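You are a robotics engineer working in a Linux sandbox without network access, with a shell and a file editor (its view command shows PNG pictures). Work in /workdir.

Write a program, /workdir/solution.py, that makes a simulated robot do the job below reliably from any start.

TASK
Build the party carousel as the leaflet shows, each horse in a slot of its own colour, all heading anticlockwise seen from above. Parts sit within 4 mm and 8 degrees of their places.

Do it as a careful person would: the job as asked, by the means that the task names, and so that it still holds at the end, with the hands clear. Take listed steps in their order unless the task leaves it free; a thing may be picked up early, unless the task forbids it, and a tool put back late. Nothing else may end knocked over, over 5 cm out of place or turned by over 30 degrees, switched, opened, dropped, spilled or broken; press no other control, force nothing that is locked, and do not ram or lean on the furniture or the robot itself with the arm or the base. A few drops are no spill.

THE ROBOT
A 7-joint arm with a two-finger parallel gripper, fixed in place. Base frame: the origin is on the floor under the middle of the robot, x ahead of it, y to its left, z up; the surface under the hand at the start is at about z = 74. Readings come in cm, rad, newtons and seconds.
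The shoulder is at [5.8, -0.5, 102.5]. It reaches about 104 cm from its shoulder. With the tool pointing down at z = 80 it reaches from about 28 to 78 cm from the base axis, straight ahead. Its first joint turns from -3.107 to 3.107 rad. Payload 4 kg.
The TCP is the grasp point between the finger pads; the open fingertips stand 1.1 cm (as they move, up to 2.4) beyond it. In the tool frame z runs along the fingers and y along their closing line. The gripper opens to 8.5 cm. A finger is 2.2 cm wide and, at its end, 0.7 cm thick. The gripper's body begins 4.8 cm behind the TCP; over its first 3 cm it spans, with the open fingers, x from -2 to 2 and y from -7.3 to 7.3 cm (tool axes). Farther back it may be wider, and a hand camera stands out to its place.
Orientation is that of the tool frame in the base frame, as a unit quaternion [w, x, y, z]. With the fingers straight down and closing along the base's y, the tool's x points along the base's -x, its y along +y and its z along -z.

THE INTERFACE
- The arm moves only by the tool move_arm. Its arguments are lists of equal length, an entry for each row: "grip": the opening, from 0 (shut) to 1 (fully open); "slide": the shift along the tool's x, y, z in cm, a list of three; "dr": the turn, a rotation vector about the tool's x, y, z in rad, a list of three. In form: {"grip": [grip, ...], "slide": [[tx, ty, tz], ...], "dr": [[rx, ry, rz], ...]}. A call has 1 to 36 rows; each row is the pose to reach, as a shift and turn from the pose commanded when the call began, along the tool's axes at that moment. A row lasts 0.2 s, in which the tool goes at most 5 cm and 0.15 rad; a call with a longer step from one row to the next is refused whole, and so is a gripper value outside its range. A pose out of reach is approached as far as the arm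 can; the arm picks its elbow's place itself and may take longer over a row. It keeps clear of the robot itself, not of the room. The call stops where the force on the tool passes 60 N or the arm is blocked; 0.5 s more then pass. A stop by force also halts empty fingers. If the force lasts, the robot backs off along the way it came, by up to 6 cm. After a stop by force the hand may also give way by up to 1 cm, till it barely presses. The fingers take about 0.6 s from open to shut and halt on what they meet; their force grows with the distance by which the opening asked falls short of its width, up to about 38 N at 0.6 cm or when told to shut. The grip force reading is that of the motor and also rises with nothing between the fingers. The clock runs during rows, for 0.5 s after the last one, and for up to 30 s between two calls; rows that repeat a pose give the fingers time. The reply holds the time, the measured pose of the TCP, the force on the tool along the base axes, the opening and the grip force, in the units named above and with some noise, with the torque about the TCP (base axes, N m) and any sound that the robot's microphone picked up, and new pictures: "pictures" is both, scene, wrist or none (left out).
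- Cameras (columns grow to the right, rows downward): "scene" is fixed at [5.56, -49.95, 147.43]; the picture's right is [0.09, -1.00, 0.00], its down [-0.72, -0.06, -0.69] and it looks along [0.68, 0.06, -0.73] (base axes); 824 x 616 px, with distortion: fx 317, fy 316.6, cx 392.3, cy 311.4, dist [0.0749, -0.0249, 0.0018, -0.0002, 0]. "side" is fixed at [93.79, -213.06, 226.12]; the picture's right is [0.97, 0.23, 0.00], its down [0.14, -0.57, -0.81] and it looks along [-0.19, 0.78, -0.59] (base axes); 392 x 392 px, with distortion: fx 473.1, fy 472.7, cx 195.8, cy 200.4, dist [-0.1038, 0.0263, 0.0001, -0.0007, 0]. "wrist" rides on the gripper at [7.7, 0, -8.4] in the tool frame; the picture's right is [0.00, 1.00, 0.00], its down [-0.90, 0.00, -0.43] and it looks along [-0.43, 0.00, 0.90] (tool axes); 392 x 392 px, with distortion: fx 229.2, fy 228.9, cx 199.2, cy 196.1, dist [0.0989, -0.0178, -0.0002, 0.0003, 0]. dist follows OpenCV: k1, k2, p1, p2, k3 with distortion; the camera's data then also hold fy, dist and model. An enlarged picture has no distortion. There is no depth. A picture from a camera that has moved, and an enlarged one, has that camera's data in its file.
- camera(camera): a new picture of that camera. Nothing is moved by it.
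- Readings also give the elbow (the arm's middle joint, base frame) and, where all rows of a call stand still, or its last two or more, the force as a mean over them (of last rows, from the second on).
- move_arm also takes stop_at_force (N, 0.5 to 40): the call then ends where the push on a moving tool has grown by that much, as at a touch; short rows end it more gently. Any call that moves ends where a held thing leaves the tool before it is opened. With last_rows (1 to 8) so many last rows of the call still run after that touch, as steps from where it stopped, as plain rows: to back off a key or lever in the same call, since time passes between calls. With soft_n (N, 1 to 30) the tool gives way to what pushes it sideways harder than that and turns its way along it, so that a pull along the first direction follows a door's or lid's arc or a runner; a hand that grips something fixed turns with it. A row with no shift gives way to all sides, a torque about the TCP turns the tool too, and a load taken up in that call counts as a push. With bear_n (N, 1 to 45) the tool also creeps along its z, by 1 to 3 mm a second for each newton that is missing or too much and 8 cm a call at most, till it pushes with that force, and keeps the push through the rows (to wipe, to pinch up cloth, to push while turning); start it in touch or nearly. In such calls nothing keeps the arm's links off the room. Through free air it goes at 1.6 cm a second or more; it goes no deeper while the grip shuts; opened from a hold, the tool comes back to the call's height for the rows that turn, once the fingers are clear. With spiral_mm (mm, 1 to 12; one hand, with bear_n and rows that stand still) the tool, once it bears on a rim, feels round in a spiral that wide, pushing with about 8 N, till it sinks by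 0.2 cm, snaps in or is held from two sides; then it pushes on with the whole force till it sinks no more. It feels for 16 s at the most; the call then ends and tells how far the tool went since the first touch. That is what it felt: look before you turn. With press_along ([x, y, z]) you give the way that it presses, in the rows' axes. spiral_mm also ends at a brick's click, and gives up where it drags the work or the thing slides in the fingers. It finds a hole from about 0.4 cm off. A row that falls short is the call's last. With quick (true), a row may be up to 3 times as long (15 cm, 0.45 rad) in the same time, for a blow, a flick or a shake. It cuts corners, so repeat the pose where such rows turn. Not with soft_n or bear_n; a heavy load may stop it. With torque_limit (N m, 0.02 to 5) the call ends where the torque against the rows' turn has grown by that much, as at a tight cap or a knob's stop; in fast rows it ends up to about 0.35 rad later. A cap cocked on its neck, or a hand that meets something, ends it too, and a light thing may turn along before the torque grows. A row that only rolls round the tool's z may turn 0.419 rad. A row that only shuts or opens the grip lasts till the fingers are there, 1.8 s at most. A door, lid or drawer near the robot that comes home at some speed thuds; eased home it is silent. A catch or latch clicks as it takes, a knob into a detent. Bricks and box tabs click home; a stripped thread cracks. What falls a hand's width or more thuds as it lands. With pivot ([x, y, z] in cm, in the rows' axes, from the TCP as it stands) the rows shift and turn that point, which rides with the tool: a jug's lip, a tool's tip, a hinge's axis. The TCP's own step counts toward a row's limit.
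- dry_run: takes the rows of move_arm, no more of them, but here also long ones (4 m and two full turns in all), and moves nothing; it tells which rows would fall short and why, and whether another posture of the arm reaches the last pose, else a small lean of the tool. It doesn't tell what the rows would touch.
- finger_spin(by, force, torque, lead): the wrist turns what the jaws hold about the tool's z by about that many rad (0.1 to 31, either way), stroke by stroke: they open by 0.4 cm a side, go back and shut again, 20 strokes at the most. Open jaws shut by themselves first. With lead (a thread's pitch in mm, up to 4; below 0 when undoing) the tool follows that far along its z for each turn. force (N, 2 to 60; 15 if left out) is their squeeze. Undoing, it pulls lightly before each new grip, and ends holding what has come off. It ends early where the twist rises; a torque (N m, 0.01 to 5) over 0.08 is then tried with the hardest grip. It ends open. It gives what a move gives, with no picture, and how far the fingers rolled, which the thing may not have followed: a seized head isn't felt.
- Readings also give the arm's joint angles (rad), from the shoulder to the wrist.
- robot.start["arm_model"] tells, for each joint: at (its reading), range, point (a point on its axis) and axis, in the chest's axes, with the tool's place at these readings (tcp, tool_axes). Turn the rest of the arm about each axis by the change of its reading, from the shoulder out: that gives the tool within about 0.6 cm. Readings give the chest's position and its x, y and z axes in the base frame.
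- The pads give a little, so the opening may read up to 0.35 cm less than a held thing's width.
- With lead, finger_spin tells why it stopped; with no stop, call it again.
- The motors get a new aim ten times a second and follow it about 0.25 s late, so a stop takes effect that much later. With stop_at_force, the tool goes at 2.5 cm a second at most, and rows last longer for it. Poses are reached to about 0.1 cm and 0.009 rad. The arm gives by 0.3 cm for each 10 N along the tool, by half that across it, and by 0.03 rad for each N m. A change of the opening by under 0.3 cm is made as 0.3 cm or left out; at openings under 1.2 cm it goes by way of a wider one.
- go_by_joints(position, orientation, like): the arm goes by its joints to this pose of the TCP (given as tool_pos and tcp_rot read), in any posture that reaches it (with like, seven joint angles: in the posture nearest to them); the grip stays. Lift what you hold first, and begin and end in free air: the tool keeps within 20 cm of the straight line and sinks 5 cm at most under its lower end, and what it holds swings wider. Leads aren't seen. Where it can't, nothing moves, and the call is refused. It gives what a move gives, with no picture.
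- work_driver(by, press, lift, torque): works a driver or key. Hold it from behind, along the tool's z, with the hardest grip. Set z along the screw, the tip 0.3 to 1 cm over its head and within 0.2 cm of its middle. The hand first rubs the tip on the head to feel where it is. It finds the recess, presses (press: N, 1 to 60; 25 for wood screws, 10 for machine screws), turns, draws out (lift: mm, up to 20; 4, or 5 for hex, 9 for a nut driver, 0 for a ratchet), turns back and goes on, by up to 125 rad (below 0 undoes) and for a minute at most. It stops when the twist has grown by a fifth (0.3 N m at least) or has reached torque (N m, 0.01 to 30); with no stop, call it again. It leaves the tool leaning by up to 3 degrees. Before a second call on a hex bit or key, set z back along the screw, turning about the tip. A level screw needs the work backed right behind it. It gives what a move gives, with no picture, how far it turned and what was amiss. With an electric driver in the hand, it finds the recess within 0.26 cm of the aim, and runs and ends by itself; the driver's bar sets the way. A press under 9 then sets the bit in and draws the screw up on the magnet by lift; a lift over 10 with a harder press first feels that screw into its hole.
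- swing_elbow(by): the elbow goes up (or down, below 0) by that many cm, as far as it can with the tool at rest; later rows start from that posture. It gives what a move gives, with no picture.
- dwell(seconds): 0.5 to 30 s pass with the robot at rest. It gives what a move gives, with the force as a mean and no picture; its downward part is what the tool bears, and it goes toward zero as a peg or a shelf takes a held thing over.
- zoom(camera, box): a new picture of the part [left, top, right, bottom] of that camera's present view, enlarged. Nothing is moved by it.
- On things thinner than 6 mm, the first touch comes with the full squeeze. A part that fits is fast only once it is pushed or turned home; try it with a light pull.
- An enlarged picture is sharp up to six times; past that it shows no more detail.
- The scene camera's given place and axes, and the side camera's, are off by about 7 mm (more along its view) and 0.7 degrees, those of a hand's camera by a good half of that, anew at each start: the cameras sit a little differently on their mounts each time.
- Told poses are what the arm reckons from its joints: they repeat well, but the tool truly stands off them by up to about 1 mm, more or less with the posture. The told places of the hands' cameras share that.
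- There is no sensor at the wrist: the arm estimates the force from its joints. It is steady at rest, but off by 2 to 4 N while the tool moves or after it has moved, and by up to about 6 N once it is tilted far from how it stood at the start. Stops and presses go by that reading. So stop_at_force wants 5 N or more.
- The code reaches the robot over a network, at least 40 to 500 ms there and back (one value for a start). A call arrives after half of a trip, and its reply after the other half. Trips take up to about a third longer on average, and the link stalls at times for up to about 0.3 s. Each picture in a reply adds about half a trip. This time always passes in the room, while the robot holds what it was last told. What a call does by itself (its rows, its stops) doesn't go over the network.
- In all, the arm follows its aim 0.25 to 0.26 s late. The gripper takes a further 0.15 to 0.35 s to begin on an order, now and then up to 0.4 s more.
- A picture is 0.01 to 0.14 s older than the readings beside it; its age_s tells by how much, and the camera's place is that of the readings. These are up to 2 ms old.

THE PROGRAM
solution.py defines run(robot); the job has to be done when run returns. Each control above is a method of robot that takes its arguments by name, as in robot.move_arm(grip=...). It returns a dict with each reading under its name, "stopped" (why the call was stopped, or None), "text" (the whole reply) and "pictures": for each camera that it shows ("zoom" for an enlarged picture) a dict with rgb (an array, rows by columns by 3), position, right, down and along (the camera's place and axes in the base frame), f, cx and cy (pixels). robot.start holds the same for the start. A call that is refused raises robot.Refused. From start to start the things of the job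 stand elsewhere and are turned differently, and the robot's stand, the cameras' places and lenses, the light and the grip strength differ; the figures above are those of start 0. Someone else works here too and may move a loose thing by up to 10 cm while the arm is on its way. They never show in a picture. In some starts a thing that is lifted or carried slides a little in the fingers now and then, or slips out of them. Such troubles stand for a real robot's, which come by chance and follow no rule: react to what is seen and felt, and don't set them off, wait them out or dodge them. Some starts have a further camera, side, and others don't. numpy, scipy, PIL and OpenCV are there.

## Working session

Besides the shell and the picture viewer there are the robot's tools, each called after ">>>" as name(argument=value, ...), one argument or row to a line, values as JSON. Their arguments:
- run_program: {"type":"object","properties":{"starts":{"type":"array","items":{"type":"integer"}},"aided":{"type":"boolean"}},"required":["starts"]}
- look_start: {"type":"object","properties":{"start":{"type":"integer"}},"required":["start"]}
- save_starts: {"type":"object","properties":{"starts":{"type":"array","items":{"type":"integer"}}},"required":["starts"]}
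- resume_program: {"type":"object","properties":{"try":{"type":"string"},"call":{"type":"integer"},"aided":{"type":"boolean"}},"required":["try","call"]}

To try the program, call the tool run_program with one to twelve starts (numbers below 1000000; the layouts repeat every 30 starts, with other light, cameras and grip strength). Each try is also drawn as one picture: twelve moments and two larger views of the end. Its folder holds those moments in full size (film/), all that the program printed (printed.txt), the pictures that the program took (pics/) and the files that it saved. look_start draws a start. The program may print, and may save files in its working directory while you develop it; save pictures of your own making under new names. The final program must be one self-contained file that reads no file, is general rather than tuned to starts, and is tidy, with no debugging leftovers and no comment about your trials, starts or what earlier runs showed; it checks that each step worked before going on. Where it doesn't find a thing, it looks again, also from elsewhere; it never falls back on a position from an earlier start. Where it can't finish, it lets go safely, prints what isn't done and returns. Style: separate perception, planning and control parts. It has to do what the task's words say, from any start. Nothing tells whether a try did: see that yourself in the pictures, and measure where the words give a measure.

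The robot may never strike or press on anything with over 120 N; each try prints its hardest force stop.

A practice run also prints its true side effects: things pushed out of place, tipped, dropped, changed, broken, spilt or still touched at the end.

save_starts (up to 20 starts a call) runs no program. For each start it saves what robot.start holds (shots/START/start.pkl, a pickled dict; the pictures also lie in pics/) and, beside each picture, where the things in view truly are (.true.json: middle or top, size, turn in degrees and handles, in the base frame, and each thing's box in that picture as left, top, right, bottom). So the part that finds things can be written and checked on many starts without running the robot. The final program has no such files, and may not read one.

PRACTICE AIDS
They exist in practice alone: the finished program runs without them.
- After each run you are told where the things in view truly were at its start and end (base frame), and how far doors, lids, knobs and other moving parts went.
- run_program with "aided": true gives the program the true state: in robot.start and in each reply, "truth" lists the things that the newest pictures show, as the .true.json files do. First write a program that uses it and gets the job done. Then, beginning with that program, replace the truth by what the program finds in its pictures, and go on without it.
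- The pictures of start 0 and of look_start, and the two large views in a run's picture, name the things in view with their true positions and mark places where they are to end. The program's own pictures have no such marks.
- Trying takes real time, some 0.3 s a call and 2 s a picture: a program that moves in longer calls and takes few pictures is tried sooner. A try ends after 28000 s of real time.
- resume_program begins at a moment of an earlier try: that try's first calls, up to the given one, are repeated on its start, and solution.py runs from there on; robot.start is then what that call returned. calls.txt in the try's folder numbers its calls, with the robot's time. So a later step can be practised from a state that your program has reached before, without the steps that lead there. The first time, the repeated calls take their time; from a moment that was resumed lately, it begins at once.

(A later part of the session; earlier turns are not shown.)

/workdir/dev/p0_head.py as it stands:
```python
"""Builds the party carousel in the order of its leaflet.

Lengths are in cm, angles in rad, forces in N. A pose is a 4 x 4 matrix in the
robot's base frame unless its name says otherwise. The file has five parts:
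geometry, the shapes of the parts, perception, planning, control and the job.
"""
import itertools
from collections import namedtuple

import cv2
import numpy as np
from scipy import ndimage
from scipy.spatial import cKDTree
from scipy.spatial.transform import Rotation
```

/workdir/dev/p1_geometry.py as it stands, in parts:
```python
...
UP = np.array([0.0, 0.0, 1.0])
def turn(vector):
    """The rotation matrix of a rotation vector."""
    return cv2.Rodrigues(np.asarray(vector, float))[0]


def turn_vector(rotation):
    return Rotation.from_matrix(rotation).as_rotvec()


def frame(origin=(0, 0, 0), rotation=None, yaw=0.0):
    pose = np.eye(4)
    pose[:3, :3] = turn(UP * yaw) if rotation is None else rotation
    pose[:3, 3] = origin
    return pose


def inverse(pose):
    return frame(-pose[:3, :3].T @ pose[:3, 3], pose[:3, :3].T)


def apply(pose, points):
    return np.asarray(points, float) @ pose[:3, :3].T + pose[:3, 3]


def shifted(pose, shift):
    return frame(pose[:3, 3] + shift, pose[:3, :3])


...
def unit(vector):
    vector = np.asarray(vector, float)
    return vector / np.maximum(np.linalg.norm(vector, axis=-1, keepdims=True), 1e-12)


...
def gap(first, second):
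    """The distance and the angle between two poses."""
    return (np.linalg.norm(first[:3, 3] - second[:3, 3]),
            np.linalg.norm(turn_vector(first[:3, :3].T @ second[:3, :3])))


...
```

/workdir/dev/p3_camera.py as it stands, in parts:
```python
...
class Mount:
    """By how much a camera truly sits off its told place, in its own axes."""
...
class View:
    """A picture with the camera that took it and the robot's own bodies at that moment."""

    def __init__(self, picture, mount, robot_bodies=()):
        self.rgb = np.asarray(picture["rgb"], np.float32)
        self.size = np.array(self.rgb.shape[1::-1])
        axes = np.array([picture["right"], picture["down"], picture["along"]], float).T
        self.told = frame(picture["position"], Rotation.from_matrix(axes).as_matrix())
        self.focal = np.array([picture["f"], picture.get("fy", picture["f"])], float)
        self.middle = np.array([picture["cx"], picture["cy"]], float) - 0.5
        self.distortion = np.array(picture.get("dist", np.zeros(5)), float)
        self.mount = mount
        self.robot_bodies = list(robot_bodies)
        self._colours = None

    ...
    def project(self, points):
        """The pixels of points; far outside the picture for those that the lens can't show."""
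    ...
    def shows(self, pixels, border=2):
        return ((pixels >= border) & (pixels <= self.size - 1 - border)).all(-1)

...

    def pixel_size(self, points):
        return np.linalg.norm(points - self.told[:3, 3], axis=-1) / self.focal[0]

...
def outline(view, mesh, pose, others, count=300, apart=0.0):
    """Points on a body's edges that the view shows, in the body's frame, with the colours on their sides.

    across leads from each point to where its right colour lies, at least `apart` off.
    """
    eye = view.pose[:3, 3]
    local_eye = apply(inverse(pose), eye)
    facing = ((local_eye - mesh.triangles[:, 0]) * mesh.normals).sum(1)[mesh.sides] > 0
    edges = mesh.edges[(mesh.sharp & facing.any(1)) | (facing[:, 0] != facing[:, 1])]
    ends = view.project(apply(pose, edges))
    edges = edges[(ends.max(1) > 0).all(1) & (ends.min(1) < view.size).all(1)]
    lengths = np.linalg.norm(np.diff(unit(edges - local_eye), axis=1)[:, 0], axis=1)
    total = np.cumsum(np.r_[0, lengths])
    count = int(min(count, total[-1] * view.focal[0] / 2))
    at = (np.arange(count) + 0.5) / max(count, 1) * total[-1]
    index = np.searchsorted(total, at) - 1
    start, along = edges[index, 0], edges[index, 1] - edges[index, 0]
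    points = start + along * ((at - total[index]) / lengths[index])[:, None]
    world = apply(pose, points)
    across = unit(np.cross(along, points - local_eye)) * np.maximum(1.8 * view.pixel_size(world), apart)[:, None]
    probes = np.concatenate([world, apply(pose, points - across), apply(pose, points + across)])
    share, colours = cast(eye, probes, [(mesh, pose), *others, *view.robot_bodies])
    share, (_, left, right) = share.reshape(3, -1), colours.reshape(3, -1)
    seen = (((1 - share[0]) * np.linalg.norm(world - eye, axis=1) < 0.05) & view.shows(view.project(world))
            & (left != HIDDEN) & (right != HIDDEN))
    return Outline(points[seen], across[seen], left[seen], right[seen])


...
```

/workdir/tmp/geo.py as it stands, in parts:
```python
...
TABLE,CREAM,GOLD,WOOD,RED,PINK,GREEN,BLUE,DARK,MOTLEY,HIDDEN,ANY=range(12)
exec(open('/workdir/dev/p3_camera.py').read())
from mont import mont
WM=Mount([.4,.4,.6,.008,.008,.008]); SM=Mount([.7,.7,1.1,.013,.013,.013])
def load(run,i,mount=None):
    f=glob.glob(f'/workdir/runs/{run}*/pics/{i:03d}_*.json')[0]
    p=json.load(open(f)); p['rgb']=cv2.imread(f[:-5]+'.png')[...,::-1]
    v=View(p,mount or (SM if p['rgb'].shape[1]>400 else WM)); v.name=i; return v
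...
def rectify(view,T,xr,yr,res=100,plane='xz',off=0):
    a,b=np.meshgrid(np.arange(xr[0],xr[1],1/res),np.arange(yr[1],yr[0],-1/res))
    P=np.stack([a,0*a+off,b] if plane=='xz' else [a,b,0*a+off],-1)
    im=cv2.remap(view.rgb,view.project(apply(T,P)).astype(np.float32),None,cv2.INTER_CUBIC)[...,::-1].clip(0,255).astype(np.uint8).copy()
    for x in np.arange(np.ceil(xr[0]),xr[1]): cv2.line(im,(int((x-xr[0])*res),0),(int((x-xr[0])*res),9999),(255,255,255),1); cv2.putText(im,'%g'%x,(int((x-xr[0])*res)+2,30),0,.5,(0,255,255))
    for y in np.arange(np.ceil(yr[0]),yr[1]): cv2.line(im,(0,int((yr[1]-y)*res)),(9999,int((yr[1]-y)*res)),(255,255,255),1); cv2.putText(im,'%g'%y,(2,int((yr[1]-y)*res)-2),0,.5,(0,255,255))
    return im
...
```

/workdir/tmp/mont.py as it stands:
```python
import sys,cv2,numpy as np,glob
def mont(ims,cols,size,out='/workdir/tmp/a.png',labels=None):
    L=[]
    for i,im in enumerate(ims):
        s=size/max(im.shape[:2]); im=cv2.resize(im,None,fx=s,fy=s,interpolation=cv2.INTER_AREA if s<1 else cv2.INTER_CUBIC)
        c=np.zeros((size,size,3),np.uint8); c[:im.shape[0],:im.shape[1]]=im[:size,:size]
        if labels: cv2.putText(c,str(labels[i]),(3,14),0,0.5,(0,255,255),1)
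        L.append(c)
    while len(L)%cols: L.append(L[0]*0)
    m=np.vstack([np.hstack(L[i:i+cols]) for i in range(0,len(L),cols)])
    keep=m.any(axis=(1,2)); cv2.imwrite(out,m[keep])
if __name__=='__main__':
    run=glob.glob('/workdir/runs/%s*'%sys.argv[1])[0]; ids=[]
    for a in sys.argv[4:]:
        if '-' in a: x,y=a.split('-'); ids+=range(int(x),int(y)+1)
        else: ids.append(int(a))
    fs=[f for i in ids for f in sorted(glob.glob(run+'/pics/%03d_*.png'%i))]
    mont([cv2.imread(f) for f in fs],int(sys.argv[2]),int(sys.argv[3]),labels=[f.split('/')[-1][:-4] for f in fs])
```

View /workdir/tmp/a.png

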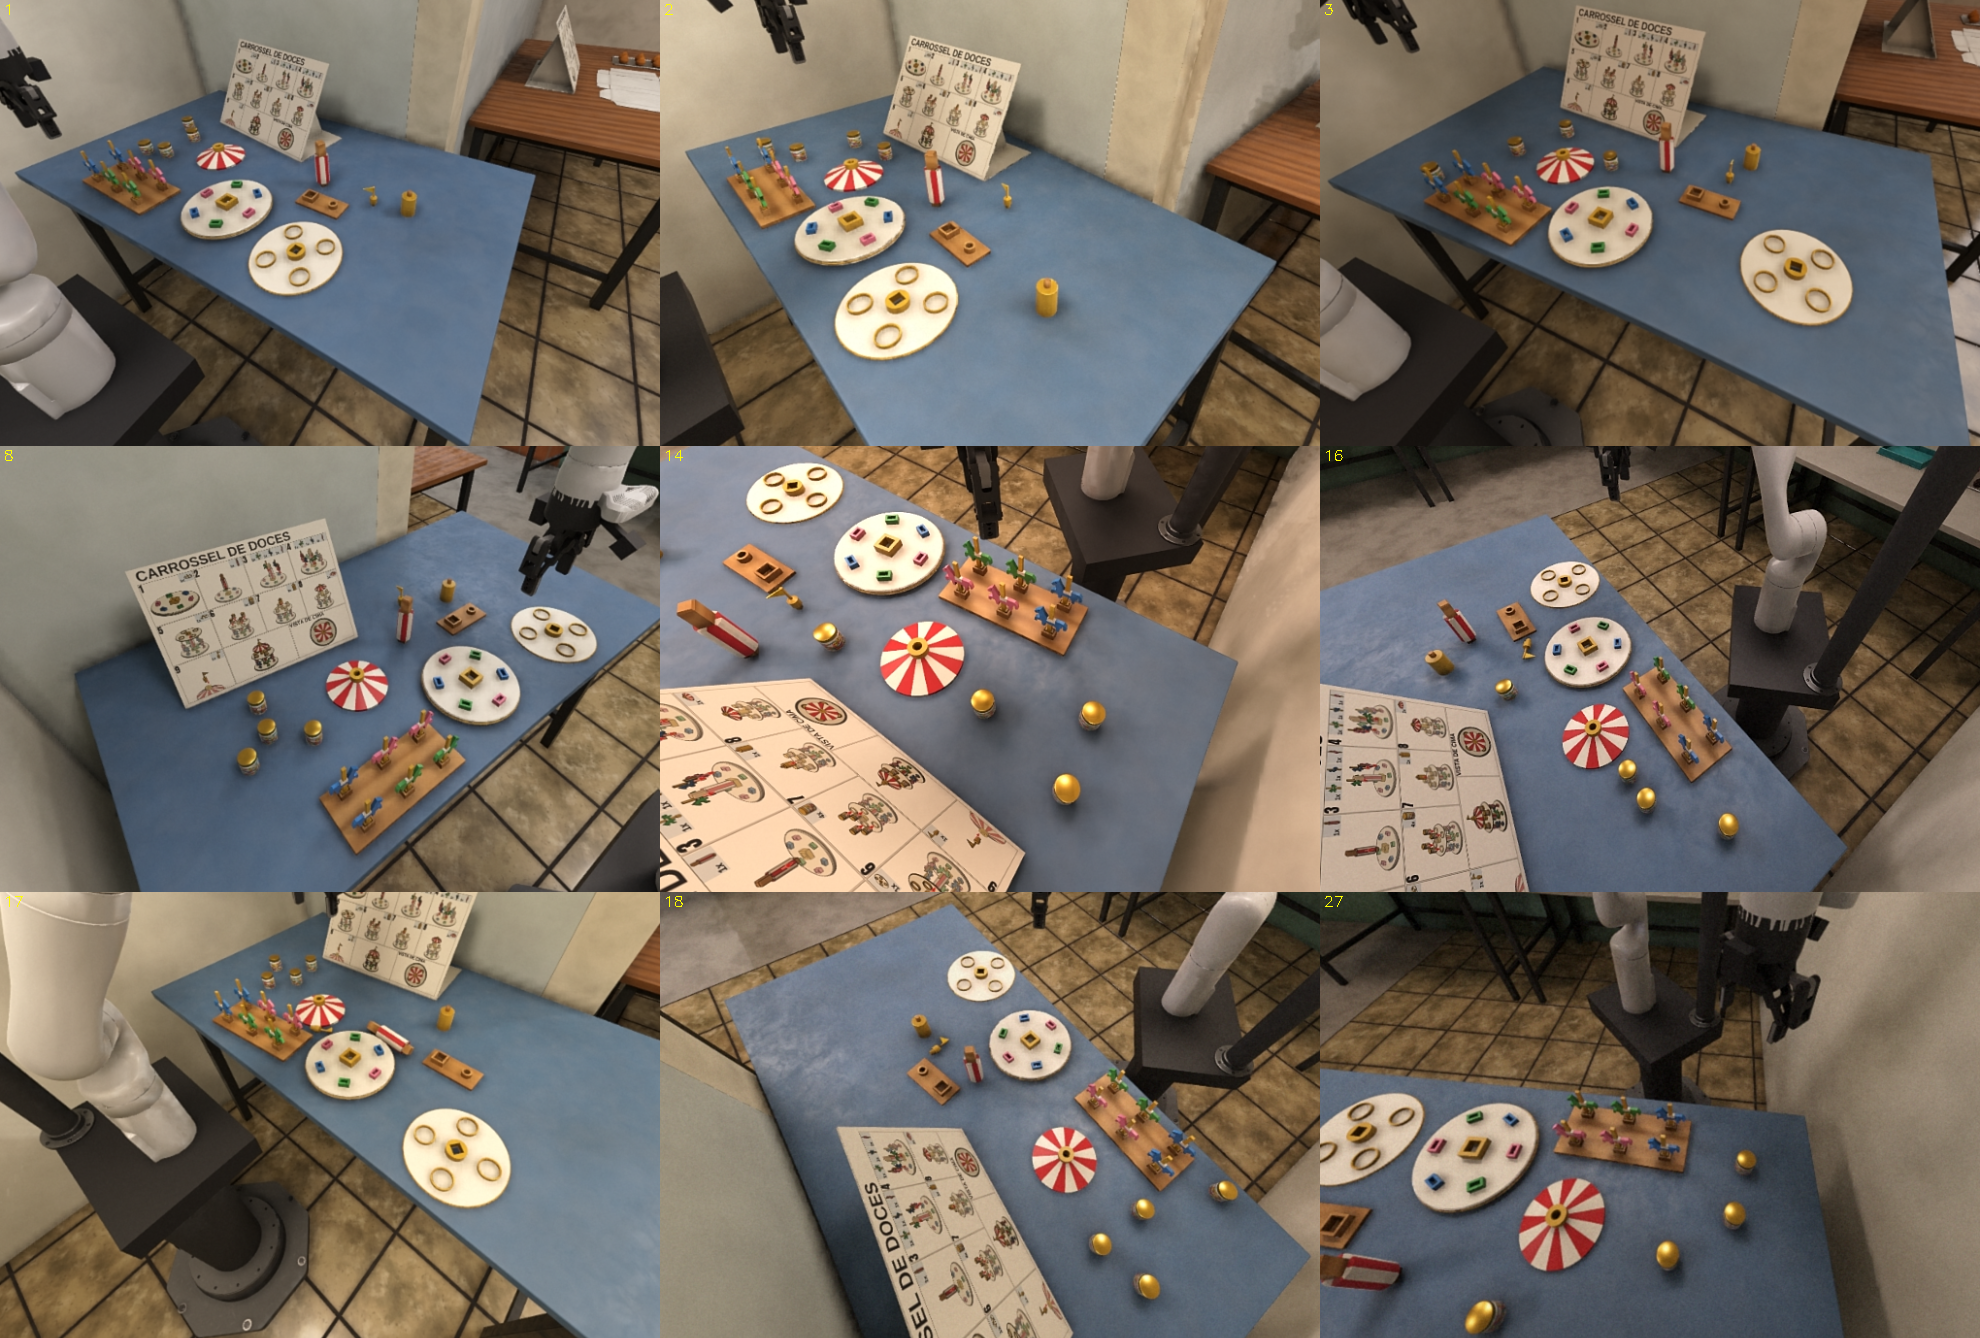

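```bash
cd /workdir/tmp; cat g1.py | head -30; python3 - <<'E'
from geo import *
import os
for r in ('004','005','006'):
    print(r,[os.path.basename(f)[:-5] for f in sorted(glob.glob(f'/workdir/runs/{r}*/pics/*.json')) if 'zoom' not in f])
E
cd /workdir; python3 tmp/mont.py 005 6 320 5 14 23 32 42 51 60 69 76 83 89 95 103 111 119 90 96 104
```

```text
from geo import *
def base(R=10.5,Rc=10.4,zg=1.0,zt=1.7,zs=3.5,so=2.0,si=1.25,si2=1.1,zc=3.3,ro=7.3,hx=1.25,hy=.8,zh=3.1,ix=.9,iy=.5,ix2=.75,iy2=.35,zhc=2.9):
    S=[lathe([(R,0),(R,zg),(Rc,zg),(Rc,zt),(0,zt)],[[GOLD],[GOLD],[CREAM],[CREAM]],96),
       stack([(so,so,zt),(so,so,zs),(si,si,zs),(si2,si2,zc),(si2,si2,zt)],GOLD)]
    for k in range(6):
        S.append(placed(stack([(hx,hy,zt),(hx,hy,zh),(ix,iy,zh),(ix2,iy2,zhc),(ix2,iy2,zt)],[PINK,BLUE,GREEN][k%3]),frame(yaw=k*np.pi/3)@frame((ro,0,0),yaw=np.pi/2)))
    return Mesh(*S)
import inspect
def defaults(f): return {k:v.default for k,v in inspect.signature(f).parameters.items()}
if __name__=='__main__':
    import time;t=time.time()
    V=[load('005',i) for b in (5,14,23,32) for i in range(b,b+5)]
    g=Guess(base(),frame((44,-25,74),yaw=-np.pi/2),spreads((.3,.3,0),0,.03))
    fit(V[::5],[g],[TAB],mounts=[WM]); print(WM.twist,g.agreement,time.time()-t)
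    D=geofit(base,defaults(base),list(defaults(base)),V,[g],[WM],reaches=(.4,.3,.2,.15,.1,.07,.05,.04,.03))
    print(time.time()-t)
    mont([draw(V[i],[(g.mesh,g.pose)],[TAB]) for i in (1,2,4,8,9,12)],3,600)
004 ['000_scene', '000_side', '000_wrist', '001_wrist', '002_wrist']
005 ['000_scene', '000_side', '000_wrist', '005_wrist', '014_wrist', '023_wrist', '032_wrist', '042_wrist', '051_wrist', '060_wrist', '069_wrist', '076_wrist', '083_wrist', '090_wrist', '096_wrist', '104_wrist', '111_wrist', '119_wrist', '127_wrist']
006 ['000_scene', '000_side', '000_wrist', '005_wrist', '011_wrist', '019_wrist', '027_wrist', '035_wrist', '047_wrist', '051_wrist', '056_wrist', '060_wrist']
```

View /workdir/tmp/a.png

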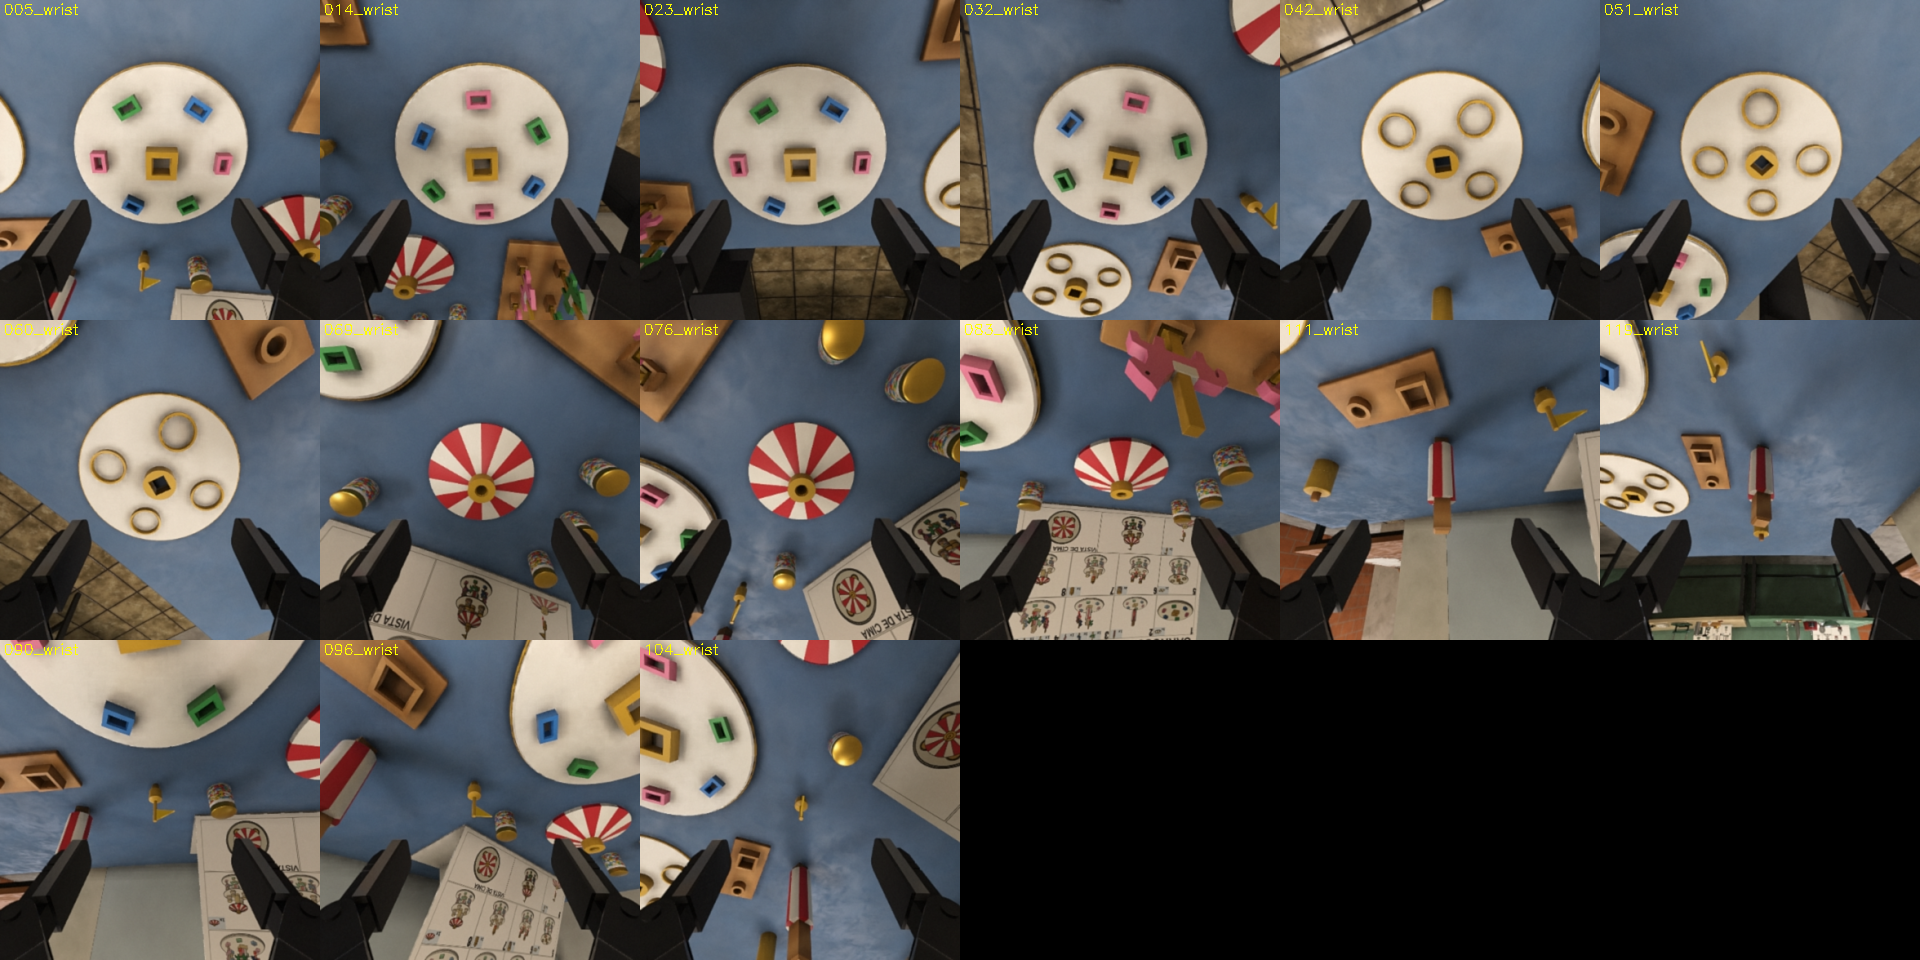

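```bash
cd /workdir/tmp; python3 - <<'E'
from geo import *
WM.twist[:]=np.load('wm.npy')
ims=[]
T=frame((36.35,3.75,75),yaw=np.radians(-96))
for i in (5,11,47,51,56,60):
    ims.append(cv2.resize(load('006',i).rgb[...,::-1].astype(np.uint8),(392,392)))
mont(ims,6,320,out='/workdir/tmp/b.png')
ims=[rectify(load('006',i),T,(-16,16),(-9,9),28,'xy') for i in (5,11)]
H=frame((56.5,-42.5,75),yaw=np.radians(-90))
ims+=[rectify(load('005',i),H,(-10,10),(-6,6),45,'xy') for i in (111,104)]
mont(ims,2,900)
a=cv2.imread('a.png');b=cv2.imread('b.png')[:,:1800]
cv2.imwrite('a.png',np.vstack([a,b]))
E
```

```text
(no output)
```

View /workdir/tmp/a.png

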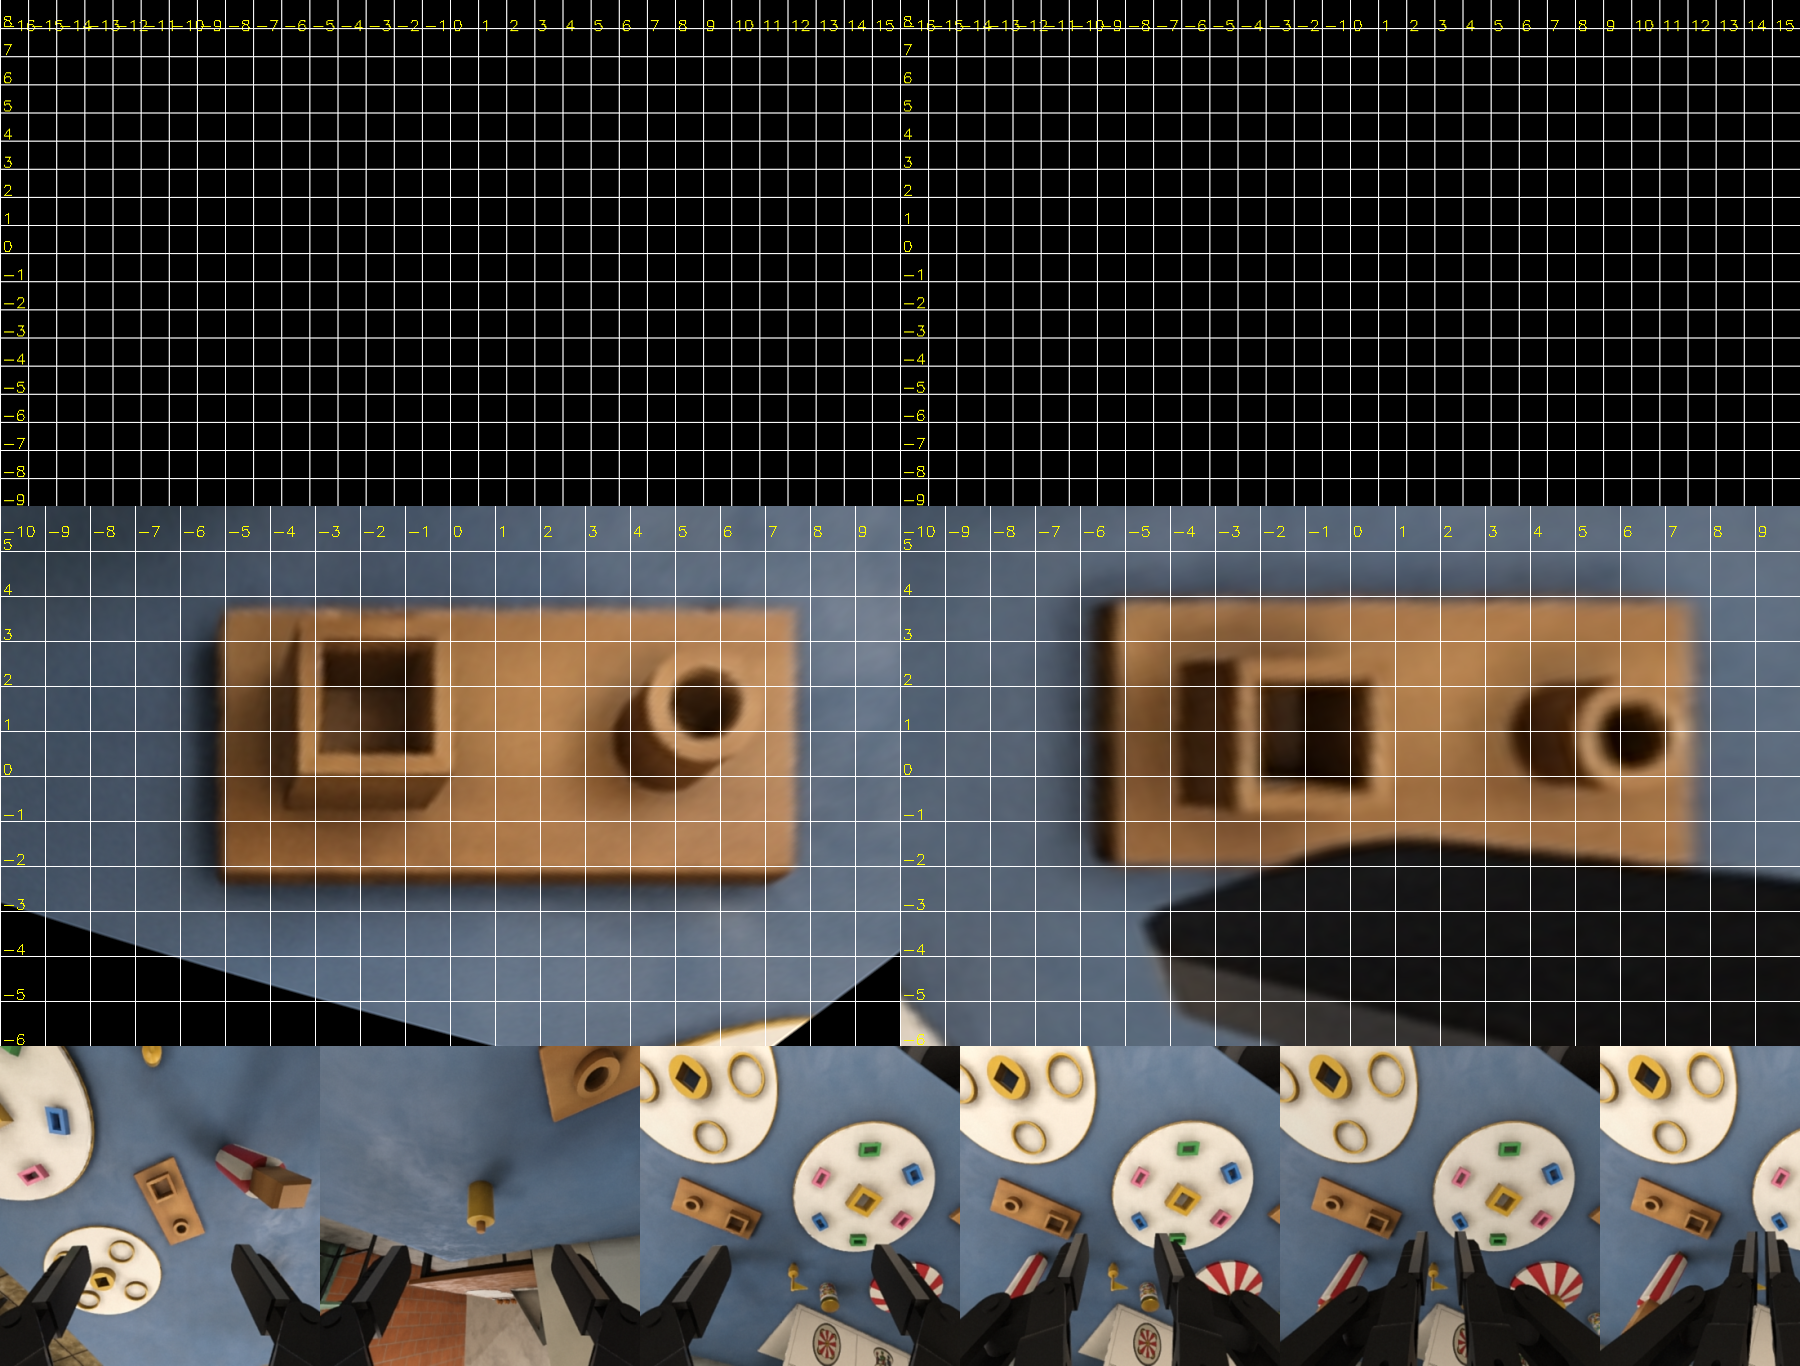

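```bash
cd /workdir; cat > dev/p2_shapes.py <<'E'


# =============================================================================
# Shapes: the parts, the fixtures and the hand
# =============================================================================

TABLE_TOP = 74.0
TABLE, CREAM, GOLD, WOOD, RED, PINK, GREEN, BLUE, DARK, MOTLEY, HIDDEN, ANY = range(12)
WIDEST = 8.5


def fingertip(opening):
    """How far the fingertips stand beyond the TCP."""
    return np.sqrt(5.68 ** 2 - (opening / 2 - 0.54) ** 2) - 3.2


def beads(start, end, radius):
    """A rod as a string of balls, each a row of x, y, z and radius."""
    count = int(np.linalg.norm(np.subtract(end, start)) / max(radius, 0.4)) + 2
    return np.c_[np.linspace(start, end, count), np.full(count, radius)]


def moved_beads(pose, balls):
    return np.c_[apply(pose, balls[:, :3]), balls[:, 3]]


@functools.cache
def hand_beads(opening):
    """The fingers, the gripper's body, the camera and the wrist, in the tool frame."""
    tip, pad = fingertip(opening), opening / 2
    knuckle = np.interp(opening, [0, 4, WIDEST], [5.5, 6.1, 6.3]), np.interp(opening, [0, WIDEST], [-6.3, -8.7])
    rods = [((-1.05, pad + y, tip - 0.05), (1.05, pad + y, tip - 0.05), 0.05) for y in (0.05, 0.65)]
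    rods += [((x, pad + 0.36, tip - 0.36), (x, pad + 0.36, tip - 3.7), 0.36) for x in (-0.75, 0, 0.75)]
    for side in (-1, 1):
        rods += [((0.55 * side, pad + 0.65, tip - 1.6), (0.55 * side, pad + 0.9, tip - 3.5), 0.6),
                 ((0.6 * side, pad + 1.0, tip - 3.5), (0.6 * side, pad + 2.4, tip - 5.1), 0.8),
                 ((0.6 * side, pad + 2.5, tip - 5.1), (0.6 * side, *knuckle), 0.9),
                 ((1.2 * side, pad + 0.8, tip - 4.5), (1.2 * side, 1.3, -7.7), 0.8)]
    rods += [((0, *knuckle), (0, 1.5, -8.3), 1.4), ((0, 2.2, -8.4), (0, 0, -8.4), 2.1),
             ((5, 2.5, -16), (5, 0, -16), 2.8)]
    half = np.concatenate([beads(*rod) for rod in rods])
    middle = [beads((0, 0, -12), (0, 0, -31), 4.6), beads((4, 0, -12), (8.4, 0, -10.4), 2.0),
              beads((-4.2, 0, -10), (-4.2, 0, -12), 2.5)]
    return np.concatenate([half, half * [1, -1, 1, 1], *middle])
E
sed -i 's/^import itertools/import functools\nimport itertools/' dev/p0_head.py
cat > dev/p5_arm.py <<'E'


# =============================================================================
# Planning: what the arm reaches and the ways it takes
# =============================================================================

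UPPER_ARM, FOREARM, WRIST_TO_TCP = 42.1, 31.4, 30.95
JOINT_BOUNDS = np.array([[-2.9, 2.9], [-2.0, 2.0], [-1, 1], [0.3, 2.42], [-2.7, 2.7], [0.2, 1.95], [-2.85, 2.85]])


def upright_tool(heading):
    """The tool pointing down, its camera looking toward the heading."""
    return turn(UP * heading) @ np.diag([-1.0, 1.0, -1.0])


class Kinematics:
    """The arm with its elbow straight above the line from shoulder to wrist."""

    def __init__(self, start):
        chest = frame(start["chest position"], np.transpose(start["chest axes"]))
        first, second = apply(chest, start["arm_model"]["point"][:2])
        self.shoulder = np.array([first[0], first[1], second[2]])

    def bearing(self, point):
        return np.arctan2(point[1] - self.shoulder[1], point[0] - self.shoulder[0])

    def posture(self, pose):
        """The joint angles for a tool pose; a wrist out of reach gives a straight elbow."""
        wrist = pose[:3, 3] - WRIST_TO_TCP * pose[:3, 2]
        span = np.linalg.norm(wrist - self.shoulder)
        elbow = np.arccos(np.clip((span ** 2 - UPPER_ARM ** 2 - FOREARM ** 2) / (2 * UPPER_ARM * FOREARM), -1, 1))
        lean = (np.arccos((wrist - self.shoulder)[2] / span)
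                - np.arctan2(FOREARM * np.sin(elbow), UPPER_ARM + FOREARM * np.cos(elbow)))
        bearing = self.bearing(wrist)
        hand = (turn(UP * bearing) @ turn([0, lean + elbow, 0])).T @ pose[:3, :3]
        return np.array([bearing, lean, 0, elbow, -np.arctan2(hand[1, 2], hand[0, 2]),
                         np.arccos(np.clip(hand[2, 2], -1, 1)), np.arctan2(hand[2, 1], hand[2, 0])])

    def slack(self, pose):
        """How far the joints stay from their bounds at a pose; below zero it is out of reach."""
        angles = self.posture(pose)
        return min((angles - JOINT_BOUNDS[:, 0]).min(), (JOINT_BOUNDS[:, 1] - angles).min())

    def elbow(self, pose):
        bearing, lean = self.posture(pose)[:2]
        return self.shoulder + turn(UP * bearing) @ turn([0, lean, 0]) @ UP * UPPER_ARM

    def stance(self, pose):
        """A tool pose as bearing, distance, height, roll and the three terms of its tilt."""
        point = pose[:3, 3]
        bearing, heading = self.bearing(point), np.arctan2(-pose[0, 1], pose[1, 1])
        return np.array([bearing, np.hypot(*(point - self.shoulder)[:2]), point[2], (heading - bearing) % (2 * np.pi),
                         *turn_vector(upright_tool(heading).T @ pose[:3, :3])])

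    def pose_at(self, stance):
        bearing, distance, height, roll = stance[:4]
        x, y = self.shoulder[:2] + distance * np.array([np.cos(bearing), np.sin(bearing)])
        return frame((x, y, height), upright_tool(bearing + roll) @ turn(stance[4:]))

    def sweep(self, start, end):
        """Poses from start to end, round the shoulder and never through the last joint's stop."""
        first, last = self.stance(start), self.stance(end)
        change = np.abs(last - first)
        count = int(max(gap(start, end)[0] / 3, change[[0, *range(3, 7)]].max() / 0.15)) + 2
        return [self.pose_at(stance) for stance in np.linspace(first, last, count)]

    def links(self, pose, opening, elbow=None):
        """The hand and the arm as balls."""
        elbow = self.elbow(pose) if elbow is None else elbow
        wrist = pose[:3, 3] - WRIST_TO_TCP * pose[:3, 2]
        return np.concatenate([moved_beads(pose, hand_beads(round(opening, 1))), beads(wrist, elbow, 5.0),
                               beads(elbow, self.shoulder, 5.5)])


def blend(start, end, share):
    rotation = start[:3, :3] @ turn(share * turn_vector(start[:3, :3].T @ end[:3, :3]))
    return frame(start[:3, 3] + share * (end[:3, 3] - start[:3, 3]), rotation)


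def paced(poses, step, swing=0.125):
    """One pose for each row of a move along the poses, gathering and losing speed gently."""
    lengths = [max(distance / step, angle / swing, 1e-6) for distance, angle in map(gap, poses, poses[1:])]
    marks = np.cumsum([0, *lengths])
    for count in itertools.count(1):
        speeds = np.minimum(np.minimum(np.arange(1, count + 1), np.arange(count, 0, -1)) / 2.5, 1)
        if speeds.sum() >= marks[-1]:
            break
    places = np.interp(np.cumsum(speeds) / speeds.sum() * marks[-1], marks, np.arange(len(poses)))
    legs = np.minimum(places.astype(int), len(poses) - 2)
    return [blend(poses[leg], poses[leg + 1], place - leg) for leg, place in zip(legs, places)]
E
cat > dev/p7_control.py <<'E'


# =============================================================================
# Control
# =============================================================================

class Setback(Exception):
    """A step went wrong in a way that another attempt may put right."""


class Arm:
    """Moves the tool and the fingers, and keeps the latest readings."""

    def __init__(self, robot):
        self.robot = robot
        self.reading = robot.start
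        self.kinematics = Kinematics(robot.start)
        self.aim = self.pose
        self.grip = WIDEST

    @property
    def pose(self):
        return frame(self.reading["tool_pos"], Rotation.from_quat(np.roll(self.reading["tcp_rot"], -1)).as_matrix())

    @property
    def opening(self):
        return float(np.clip(self.reading["opening"], 0, WIDEST))

    @property
    def force(self):
        return np.array(self.reading.get("mean force", self.reading["force"]))

    def links(self):
        return self.kinematics.links(self.pose, self.opening, np.array(self.reading["elbow"]))

    def run_rows(self, poses, **options):
        """Goes through one pose a row. Tells whether it got to the end."""
        for first in range(0, len(poses), 36):
            batch = poses[first:first + 36]
            steps = [inverse(self.aim) @ pose for pose in batch]
            self.reading = self.robot.move_arm(grip=[self.grip / WIDEST] * len(steps),
                                               slide=[step[:3, 3].tolist() for step in steps],
                                               dr=[turn_vector(step[:3, :3]).tolist() for step in steps], **options)
            distance, angle = gap(self.pose, batch[-1])
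            if self.reading["stopped"] or distance > 0.9 or angle > 0.06:
                self.aim = self.pose
                return False
            self.aim = batch[-1]
        return True

    def travel(self, legs, step=4.0):
        """Follows the legs of a route, each a list of poses, and comes to rest."""
        rows = [row for leg in legs for row in paced(leg, step)]
        if not self.run_rows(rows + rows[-1:]):
            raise Setback("the arm did not get where it was sent")

    def move(self, pose, step=2.5):
        self.travel([[self.aim, pose]], step)

    def feel(self, pose, step, force):
        """Moves straight to a pose unless it meets a push. Tells whether it got there."""
        return self.run_rows(paced([self.aim, pose], step) + [pose] * 2, stop_at_force=force)

    def set_grip(self, opening):
        self.grip = float(np.clip(opening, 0, WIDEST))
        self.run_rows([self.aim] * 3)

    def settle_posture(self, pose):
        """Goes to a pose by the joints, with the elbow up."""
        quaternion = np.roll(Rotation.from_matrix(pose[:3, :3]).as_quat(), 1)
        self.reading = self.robot.go_by_joints(position=pose[:3, 3].tolist(), orientation=quaternion.tolist(),
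                                               like=self.kinematics.posture(pose).tolist())
        self.aim = self.pose
E
python3 - <<'E'
import re
s=open('/workdir/dev/p3_camera.py').read()
s=s.replace('''    """A picture with the camera that took it and the robot's own bodies at that moment."""

    def __init__(self, picture, mount, robot_bodies=()):''','''    """A picture with the camera that took it and the robot's links, as balls, at that moment."""

    def __init__(self, picture, mount, links=np.zeros((0, 4))):''')
s=s.replace('''        self.robot_bodies = list(robot_bodies)
''','''        self.links = links[np.linalg.norm(links[:, :3] - self.told[:3, 3], axis=1) > links[:, 3] + 2]
''')
s=s.replace('''    def pixel_size(self, points):''','''    def blocked(self, points):
        """Which points lie behind the robot's own links."""
        eye = self.pose[:3, 3]
        rays, balls = (points - eye).astype(np.float32), (self.links[:, :3] - eye).astype(np.float32)
        along = unit(rays).astype(np.float32) @ balls.T
        grazing = np.sqrt((balls ** 2).sum(1) - self.links[:, 3] ** 2).astype(np.float32)
        return ((along > grazing) & (along < np.linalg.norm(rays, axis=1, keepdims=True))).any(1)

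    def pixel_size(self, points):''')
s=s.replace("[(mesh, pose), *others, *view.robot_bodies])","[(mesh, pose), *others])")
s=s.replace('''    seen = (((1 - share[0]) * np.linalg.norm(world - eye, axis=1) < 0.05) & view.shows(view.project(world))
            & (left != HIDDEN) & (right != HIDDEN))
''','''    seen = ((1 - share[0]) * np.linalg.norm(world - eye, axis=1) < 0.05) & view.shows(view.project(world))
    seen[seen] = ~view.blocked(probes.reshape(3, -1, 3)[:, seen].reshape(-1, 3)).reshape(3, -1).any(0)
''')
open('/workdir/dev/p3_camera.py','w').write(s)
E
sed -i 's/MOTLEY, HIDDEN, ANY = range(12)/MOTLEY, ANY = range(11)/' dev/p2_shapes.py
cat > tmp/lib.py <<'E'
import glob as _g
for _f in sorted(_g.glob('/workdir/dev/p*.py')): exec(compile(open(_f).read(),_f,'exec'))
E
python3 - <<'E'
s=open('/workdir/tmp/geo.py').read().split('\n')
s[2:5]=['from lib import *']
open('/workdir/tmp/geo.py','w').write('\n'.join(s))
E
cat > solution.py <<'E'
import sys,pickle; sys.path.insert(0,'/workdir/tmp')
from lib import *
np.set_printoptions(precision=2,suppress=True)
def run(robot):
    a=Arm(robot); K=a.kinematics; T={t['name']:t for t in robot.start['truth']}
    log=[]
    def pic(cam='wrist',pt=None,rad=5):
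        if pt is None: p=robot.camera(camera=cam)['pictures'][cam]
        else:
            v=View(robot.start['pictures']['scene'],Mount([1]*6)); u=v.project(np.array(pt)); h=rad/v.pixel_size(np.array(pt))
            p=robot.zoom(camera=cam,box=[int(u[0]-h*4/3),int(u[1]-h),int(u[0]+h*4/3),int(u[1]+h)])['pictures']['zoom']
        log.append((p,{k:v for k,v in a.reading.items() if k!='pictures'}))
    def st(p,roll,tilt=0): return frame(p,upright_tool(K.bearing(p)+roll)@turn([0,tilt,0]))
    def go(P):
        a.travel([K.sweep(a.aim,P)]); print('t',a.reading['t'],'j',np.array(a.reading['joint angles']),'model',K.posture(P),'err',np.array(gap(a.pose,P)))
    b=np.array(T['carousel base']['centre'])
    a.settle_posture(st([*b[:2],112],.5)); print(a.reading['text'])
    for roll in (.5,2.,3.6,5.2): go(st([*b[:2],112],roll)); pic()
    for roll in (5.2,3.6,2.,.5): go(st([38,4,100],roll)); pic()
    go(st([50,-5,118],.5)); pic()
    sc=np.array(robot.start['pictures']['scene']['position'])
    for name,h,w in (('upper post',3.2,3.6),('striped canopy',3.1,3.2)):
        p=np.array(T[name]['centre']); tilt=-.5 if name=='upper post' else 0
        G=st([p[0],p[1],74+h+(1.0 if tilt else 0)],np.pi,-tilt); G=G@frame((0,0,-fingertip(w)+(1 if tilt else 0)))
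        go(shifted(G@frame((0,0,-8)),[0,0,12])); a.set_grip(w+2); a.move(G@frame((0,0,-8))); pic()
        print(a.feel(G,1.5,10),a.reading['text']); a.set_grip(0); print(a.reading['text']); pic()
        a.move(shifted(G,[0,0,10])); print(a.reading['text']); pic()
        # hand pointing at the scene camera
        q=np.array([62,-42,122.]); z=unit(sc-q); z=unit(z*[1,1,0]+[0,0,.1])
        go(st([55,-35,118],np.pi/2+.3 if tilt else np.pi,-tilt))
        back=a.aim.copy()
        down=G[:3,:3].T@-UP
        ok=False
        for q in ([45,-10,122],[50,0,125],[35,0,125],[45,-25,120]):
          for r in np.arange(0,6.3,.4):
            d=unit(unit(sc-q)+[.3,.1,-.6]); ax=np.cross(down,d); R=turn(d*r)@turn(unit(ax)*np.arccos(down@d)); P=frame(q,R)
            if K.slack(P)>-.02 and K.posture(P)[3]>.5: ok=True;break
          if ok:break
        print('show',ok,q,K.posture(P))
        if ok:
            a.settle_posture(P); c=a.pose[:3,3]+d*4
            pic('scene'); pic('scene',c,6); pic()
            a.settle_posture(back)
        go(shifted(G,[0,0,16])); pic(); a.move(shifted(G,[0,0,.6])); print(a.feel(shifted(G,[0,0,-.3]),.1,6),a.reading['text'],G[:3,3]); a.set_grip(w+2); a.move(a.aim@frame((0,0,-10))); a.move(shifted(a.aim,[0,0,12]))
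    pickle.dump(log,open('log.pkl','wb'))
E
python3 -c "
import sys; sys.path.insert(0,'tmp')
from lib import *
import pickle
s=pickle.load(open('shots/0/start.pkl','rb')); K=Kinematics(s); print(K.shoulder,len(hand_beads(3.)))
for r in (.5,2,4): print(K.posture(K.pose_at([0,50,100,r,0,0,0])).round(2),K.posture(K.pose_at([0,80,90,r,0,.5,0])).round(2), K.pose_at([0,80,90,r,0,.5,0])[:3,2].round(2))
"
```

```text
[6.0000e+00 1.2400e-02 1.0248e+02] 220
[ 0.    0.49  0.    1.36 -0.    1.29 -2.64] [ 0.08  1.41  0.    0.    0.24  2.18 -2.63] [-0.42 -0.23 -0.88]
[ 0.    0.49  0.    1.36 -0.    1.29 -1.14] [ 0.18  1.38  0.    0.    0.48  1.62 -1.26] [ 0.2  -0.44 -0.88]
[ 0.    0.49  0.    1.36 -0.    1.29  0.86] [-0.16  1.24  0.    0.3  -0.43  1.34  1.06] [ 0.31  0.36 -0.88]
```

```bash
cd /workdir; sed -i 's/tilt=-.5 if/tilt=-.65 if/' solution.py
```

```text
(no output)
```

>>> run_program(
  starts=[0],
  aided=true,
)

```text
start 0: the program crashed; ended at 64 s after 30 calls; force stops 0; side effects: carousel post is still touched; picture: runs/008_start0/film.png
truly, at the start (base frame, cm): carousel base middle [44.0, -25.0, 75.8], turned -90.0 degrees; pink horse middle [39.5, 3.4, 79.6], turned -96.0 degrees; blue horse middle [34.2, 13.0, 79.6], turned -96.0 degrees; green horse middle [32.2, -4.9, 79.6], turned -96.0 degrees; pink horse middle [38.5, -5.6, 79.6], turned -96.0 degrees; blue horse middle [40.5, 12.3, 79.6], turned -96.0 degrees; green horse middle [33.2, 4.1, 79.6], turned -96.0 degrees; striped column middle [66.8, -40.6, 81.0], turned -111.0 degrees; carousel deck middle [41.5, -51.7, 74.9], turned -12.0 degrees; favour jar middle [66.6, 9.7, 76.1], turned -79.0 degrees; favour jar middle [50.2, 8.2, 76.1], turned -167.0 degrees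; favour jar middle [64.6, -18.3, 76.1], turned -119.0 degrees; favour jar middle [58.1, 10.2, 76.1], turned 172.0 degrees; upper post middle [67.0, -61.5, 77.4], turned -114.0 degrees; striped canopy middle [56.7, -4.8, 76.2], turned 92.0 degrees; carousel flag middle [62.1, -26.5, 77.0], turned 104.0 degrees
truly, at the end (base frame, cm): carousel base middle [44.0, -25.0, 75.8], turned -90.0 degrees; pink horse middle [39.5, 3.4, 79.6], turned -96.0 degrees; blue horse middle [34.2, 13.0, 79.6], turned -96.0 degrees; green horse middle [32.2, -4.9, 79.6], turned -96.0 degrees; pink horse middle [38.5, -5.6, 79.6], turned -96.0 degrees; blue horse middle [40.5, 12.3, 79.6], turned -96.0 degrees; green horse middle [33.2, 4.1, 79.6], turned -96.0 degrees; striped column middle [66.8, -40.6, 81.0], turned -111.0 degrees; carousel deck middle [41.5, -51.7, 74.9], turned -12.0 degrees; favour jar middle [66.6, 9.7, 76.1], turned -79.0 degrees; favour jar middle [50.2, 8.2, 76.1], turned -167.0 degrees; favour jar middle [64.6, -18.3, 76.1], turned -119.0 degrees; favour jar middle [58.1, 10.2, 76.1], turned 172.0 degrees; upper post middle [54.9, -35.7, 116.1], turned -177.0 degrees; striped canopy middle [56.7, -4.8, 76.2], turned 92.0 degrees; carousel flag middle [62.1, -26.5, 77.0], turned 104.0 degrees
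0.364, 0.296]
force: [-1.7, 0.6, -1.3]
mean force: [-1.61, 0.54, -1.22]
ft_torque: [0.0, -0.45, 0.3]
opening: 5.63
finger_force: 0.1
joint angles: [-0.962, 1.243, -0.508, 0.841, 0.813, 0.536, -0.435]
elbow: [28.18, -32.88, 116.4]
joints allow a turn about the tool's z of: [3.491, -3.665]
chest position: [0.0, 0.01, 102.48]
chest axes: [[1.0, 0.0, 0.0], [0.0, 1.0, 0.0], [0.0, 0.0, 1.0]]
t: 58.5
tool_pos: [66.24, -61.16, 79.5]
tcp_rot: [0.125, 0.874, -0.364, 0.296]
force: [-1.6, 0.5, -1.2]
mean force: [-1.63, 0.57, -1.27]
ft_torque: [0.01, -0.49, 0.32]
opening: 3.6
finger_force: 37.7
joint angles: [-0.962, 1.241, -0.508, 0.841, 0.813, 0.536, -0.436]
elbow: [28.18, -32.88, 116.4]
joints allow a turn about the tool's z of: [3.491, -3.665]
chest position: [0.0, 0.01, 102.48]
chest axes: [[1.0, 0.0, 0.0], [0.0, 1.0, 0.0], [0.0, 0.0, 1.0]]
t: 60.6
tool_pos: [66.29, -61.1, 89.46]
tcp_rot: [0.125, 0.874, -0.364, 0.296]
force: [-0.6, 0.2, -2.8]
ft_torque: [0.01, -0.26, 0.16]
opening: 3.6
finger_force: 37.2
joint angles: [-0.976, 1.134, -0.602, 0.773, 0.771, 0.721, -0.347]
elbow: [26.69, -31.8, 120.61]
joints allow a turn about the tool's z of: [3.316, -3.491]
chest position: [0.0, 0.01, 102.48]
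chest axes: [[1.0, 0.0, 0.0], [0.0, 1.0, 0.0], [0.0, 0.0, 1.0]]
t 63.8 j [-0.36  0.71 -0.17  0.61  0.79  1.81 -1.46] model [-0.3   0.7   0.    0.61  0.67  1.78 -1.43] err [0.12 0.  ]
show True [45, -10, 122] [0.24 0.29 0.   1.2  0.7  1.89 0.65]
Traceback (most recent call last):
  File "solution.py", line 41, in run
    a.settle_posture(P); c=a.pose[:3,3]+d*4
    ~~~~~~~~~~~~~~~~^^^
  File "/workdir/dev/p7_control.py", line 71, in settle_posture
    self.reading = self.robot.go_by_joints(position=pose[:3, 3].tolist(), orientation=quaternion.tolist(),
                   ~~~~~~~~~~~~~~~~~~~~~~~^^^^^^^^^^^^^^^^^^^^^^^^^^^^^^^^^^^^^^^^^^^^^^^^^^^^^^^^^^^^^^^^
Refused: it found no way there; nothing moved
```

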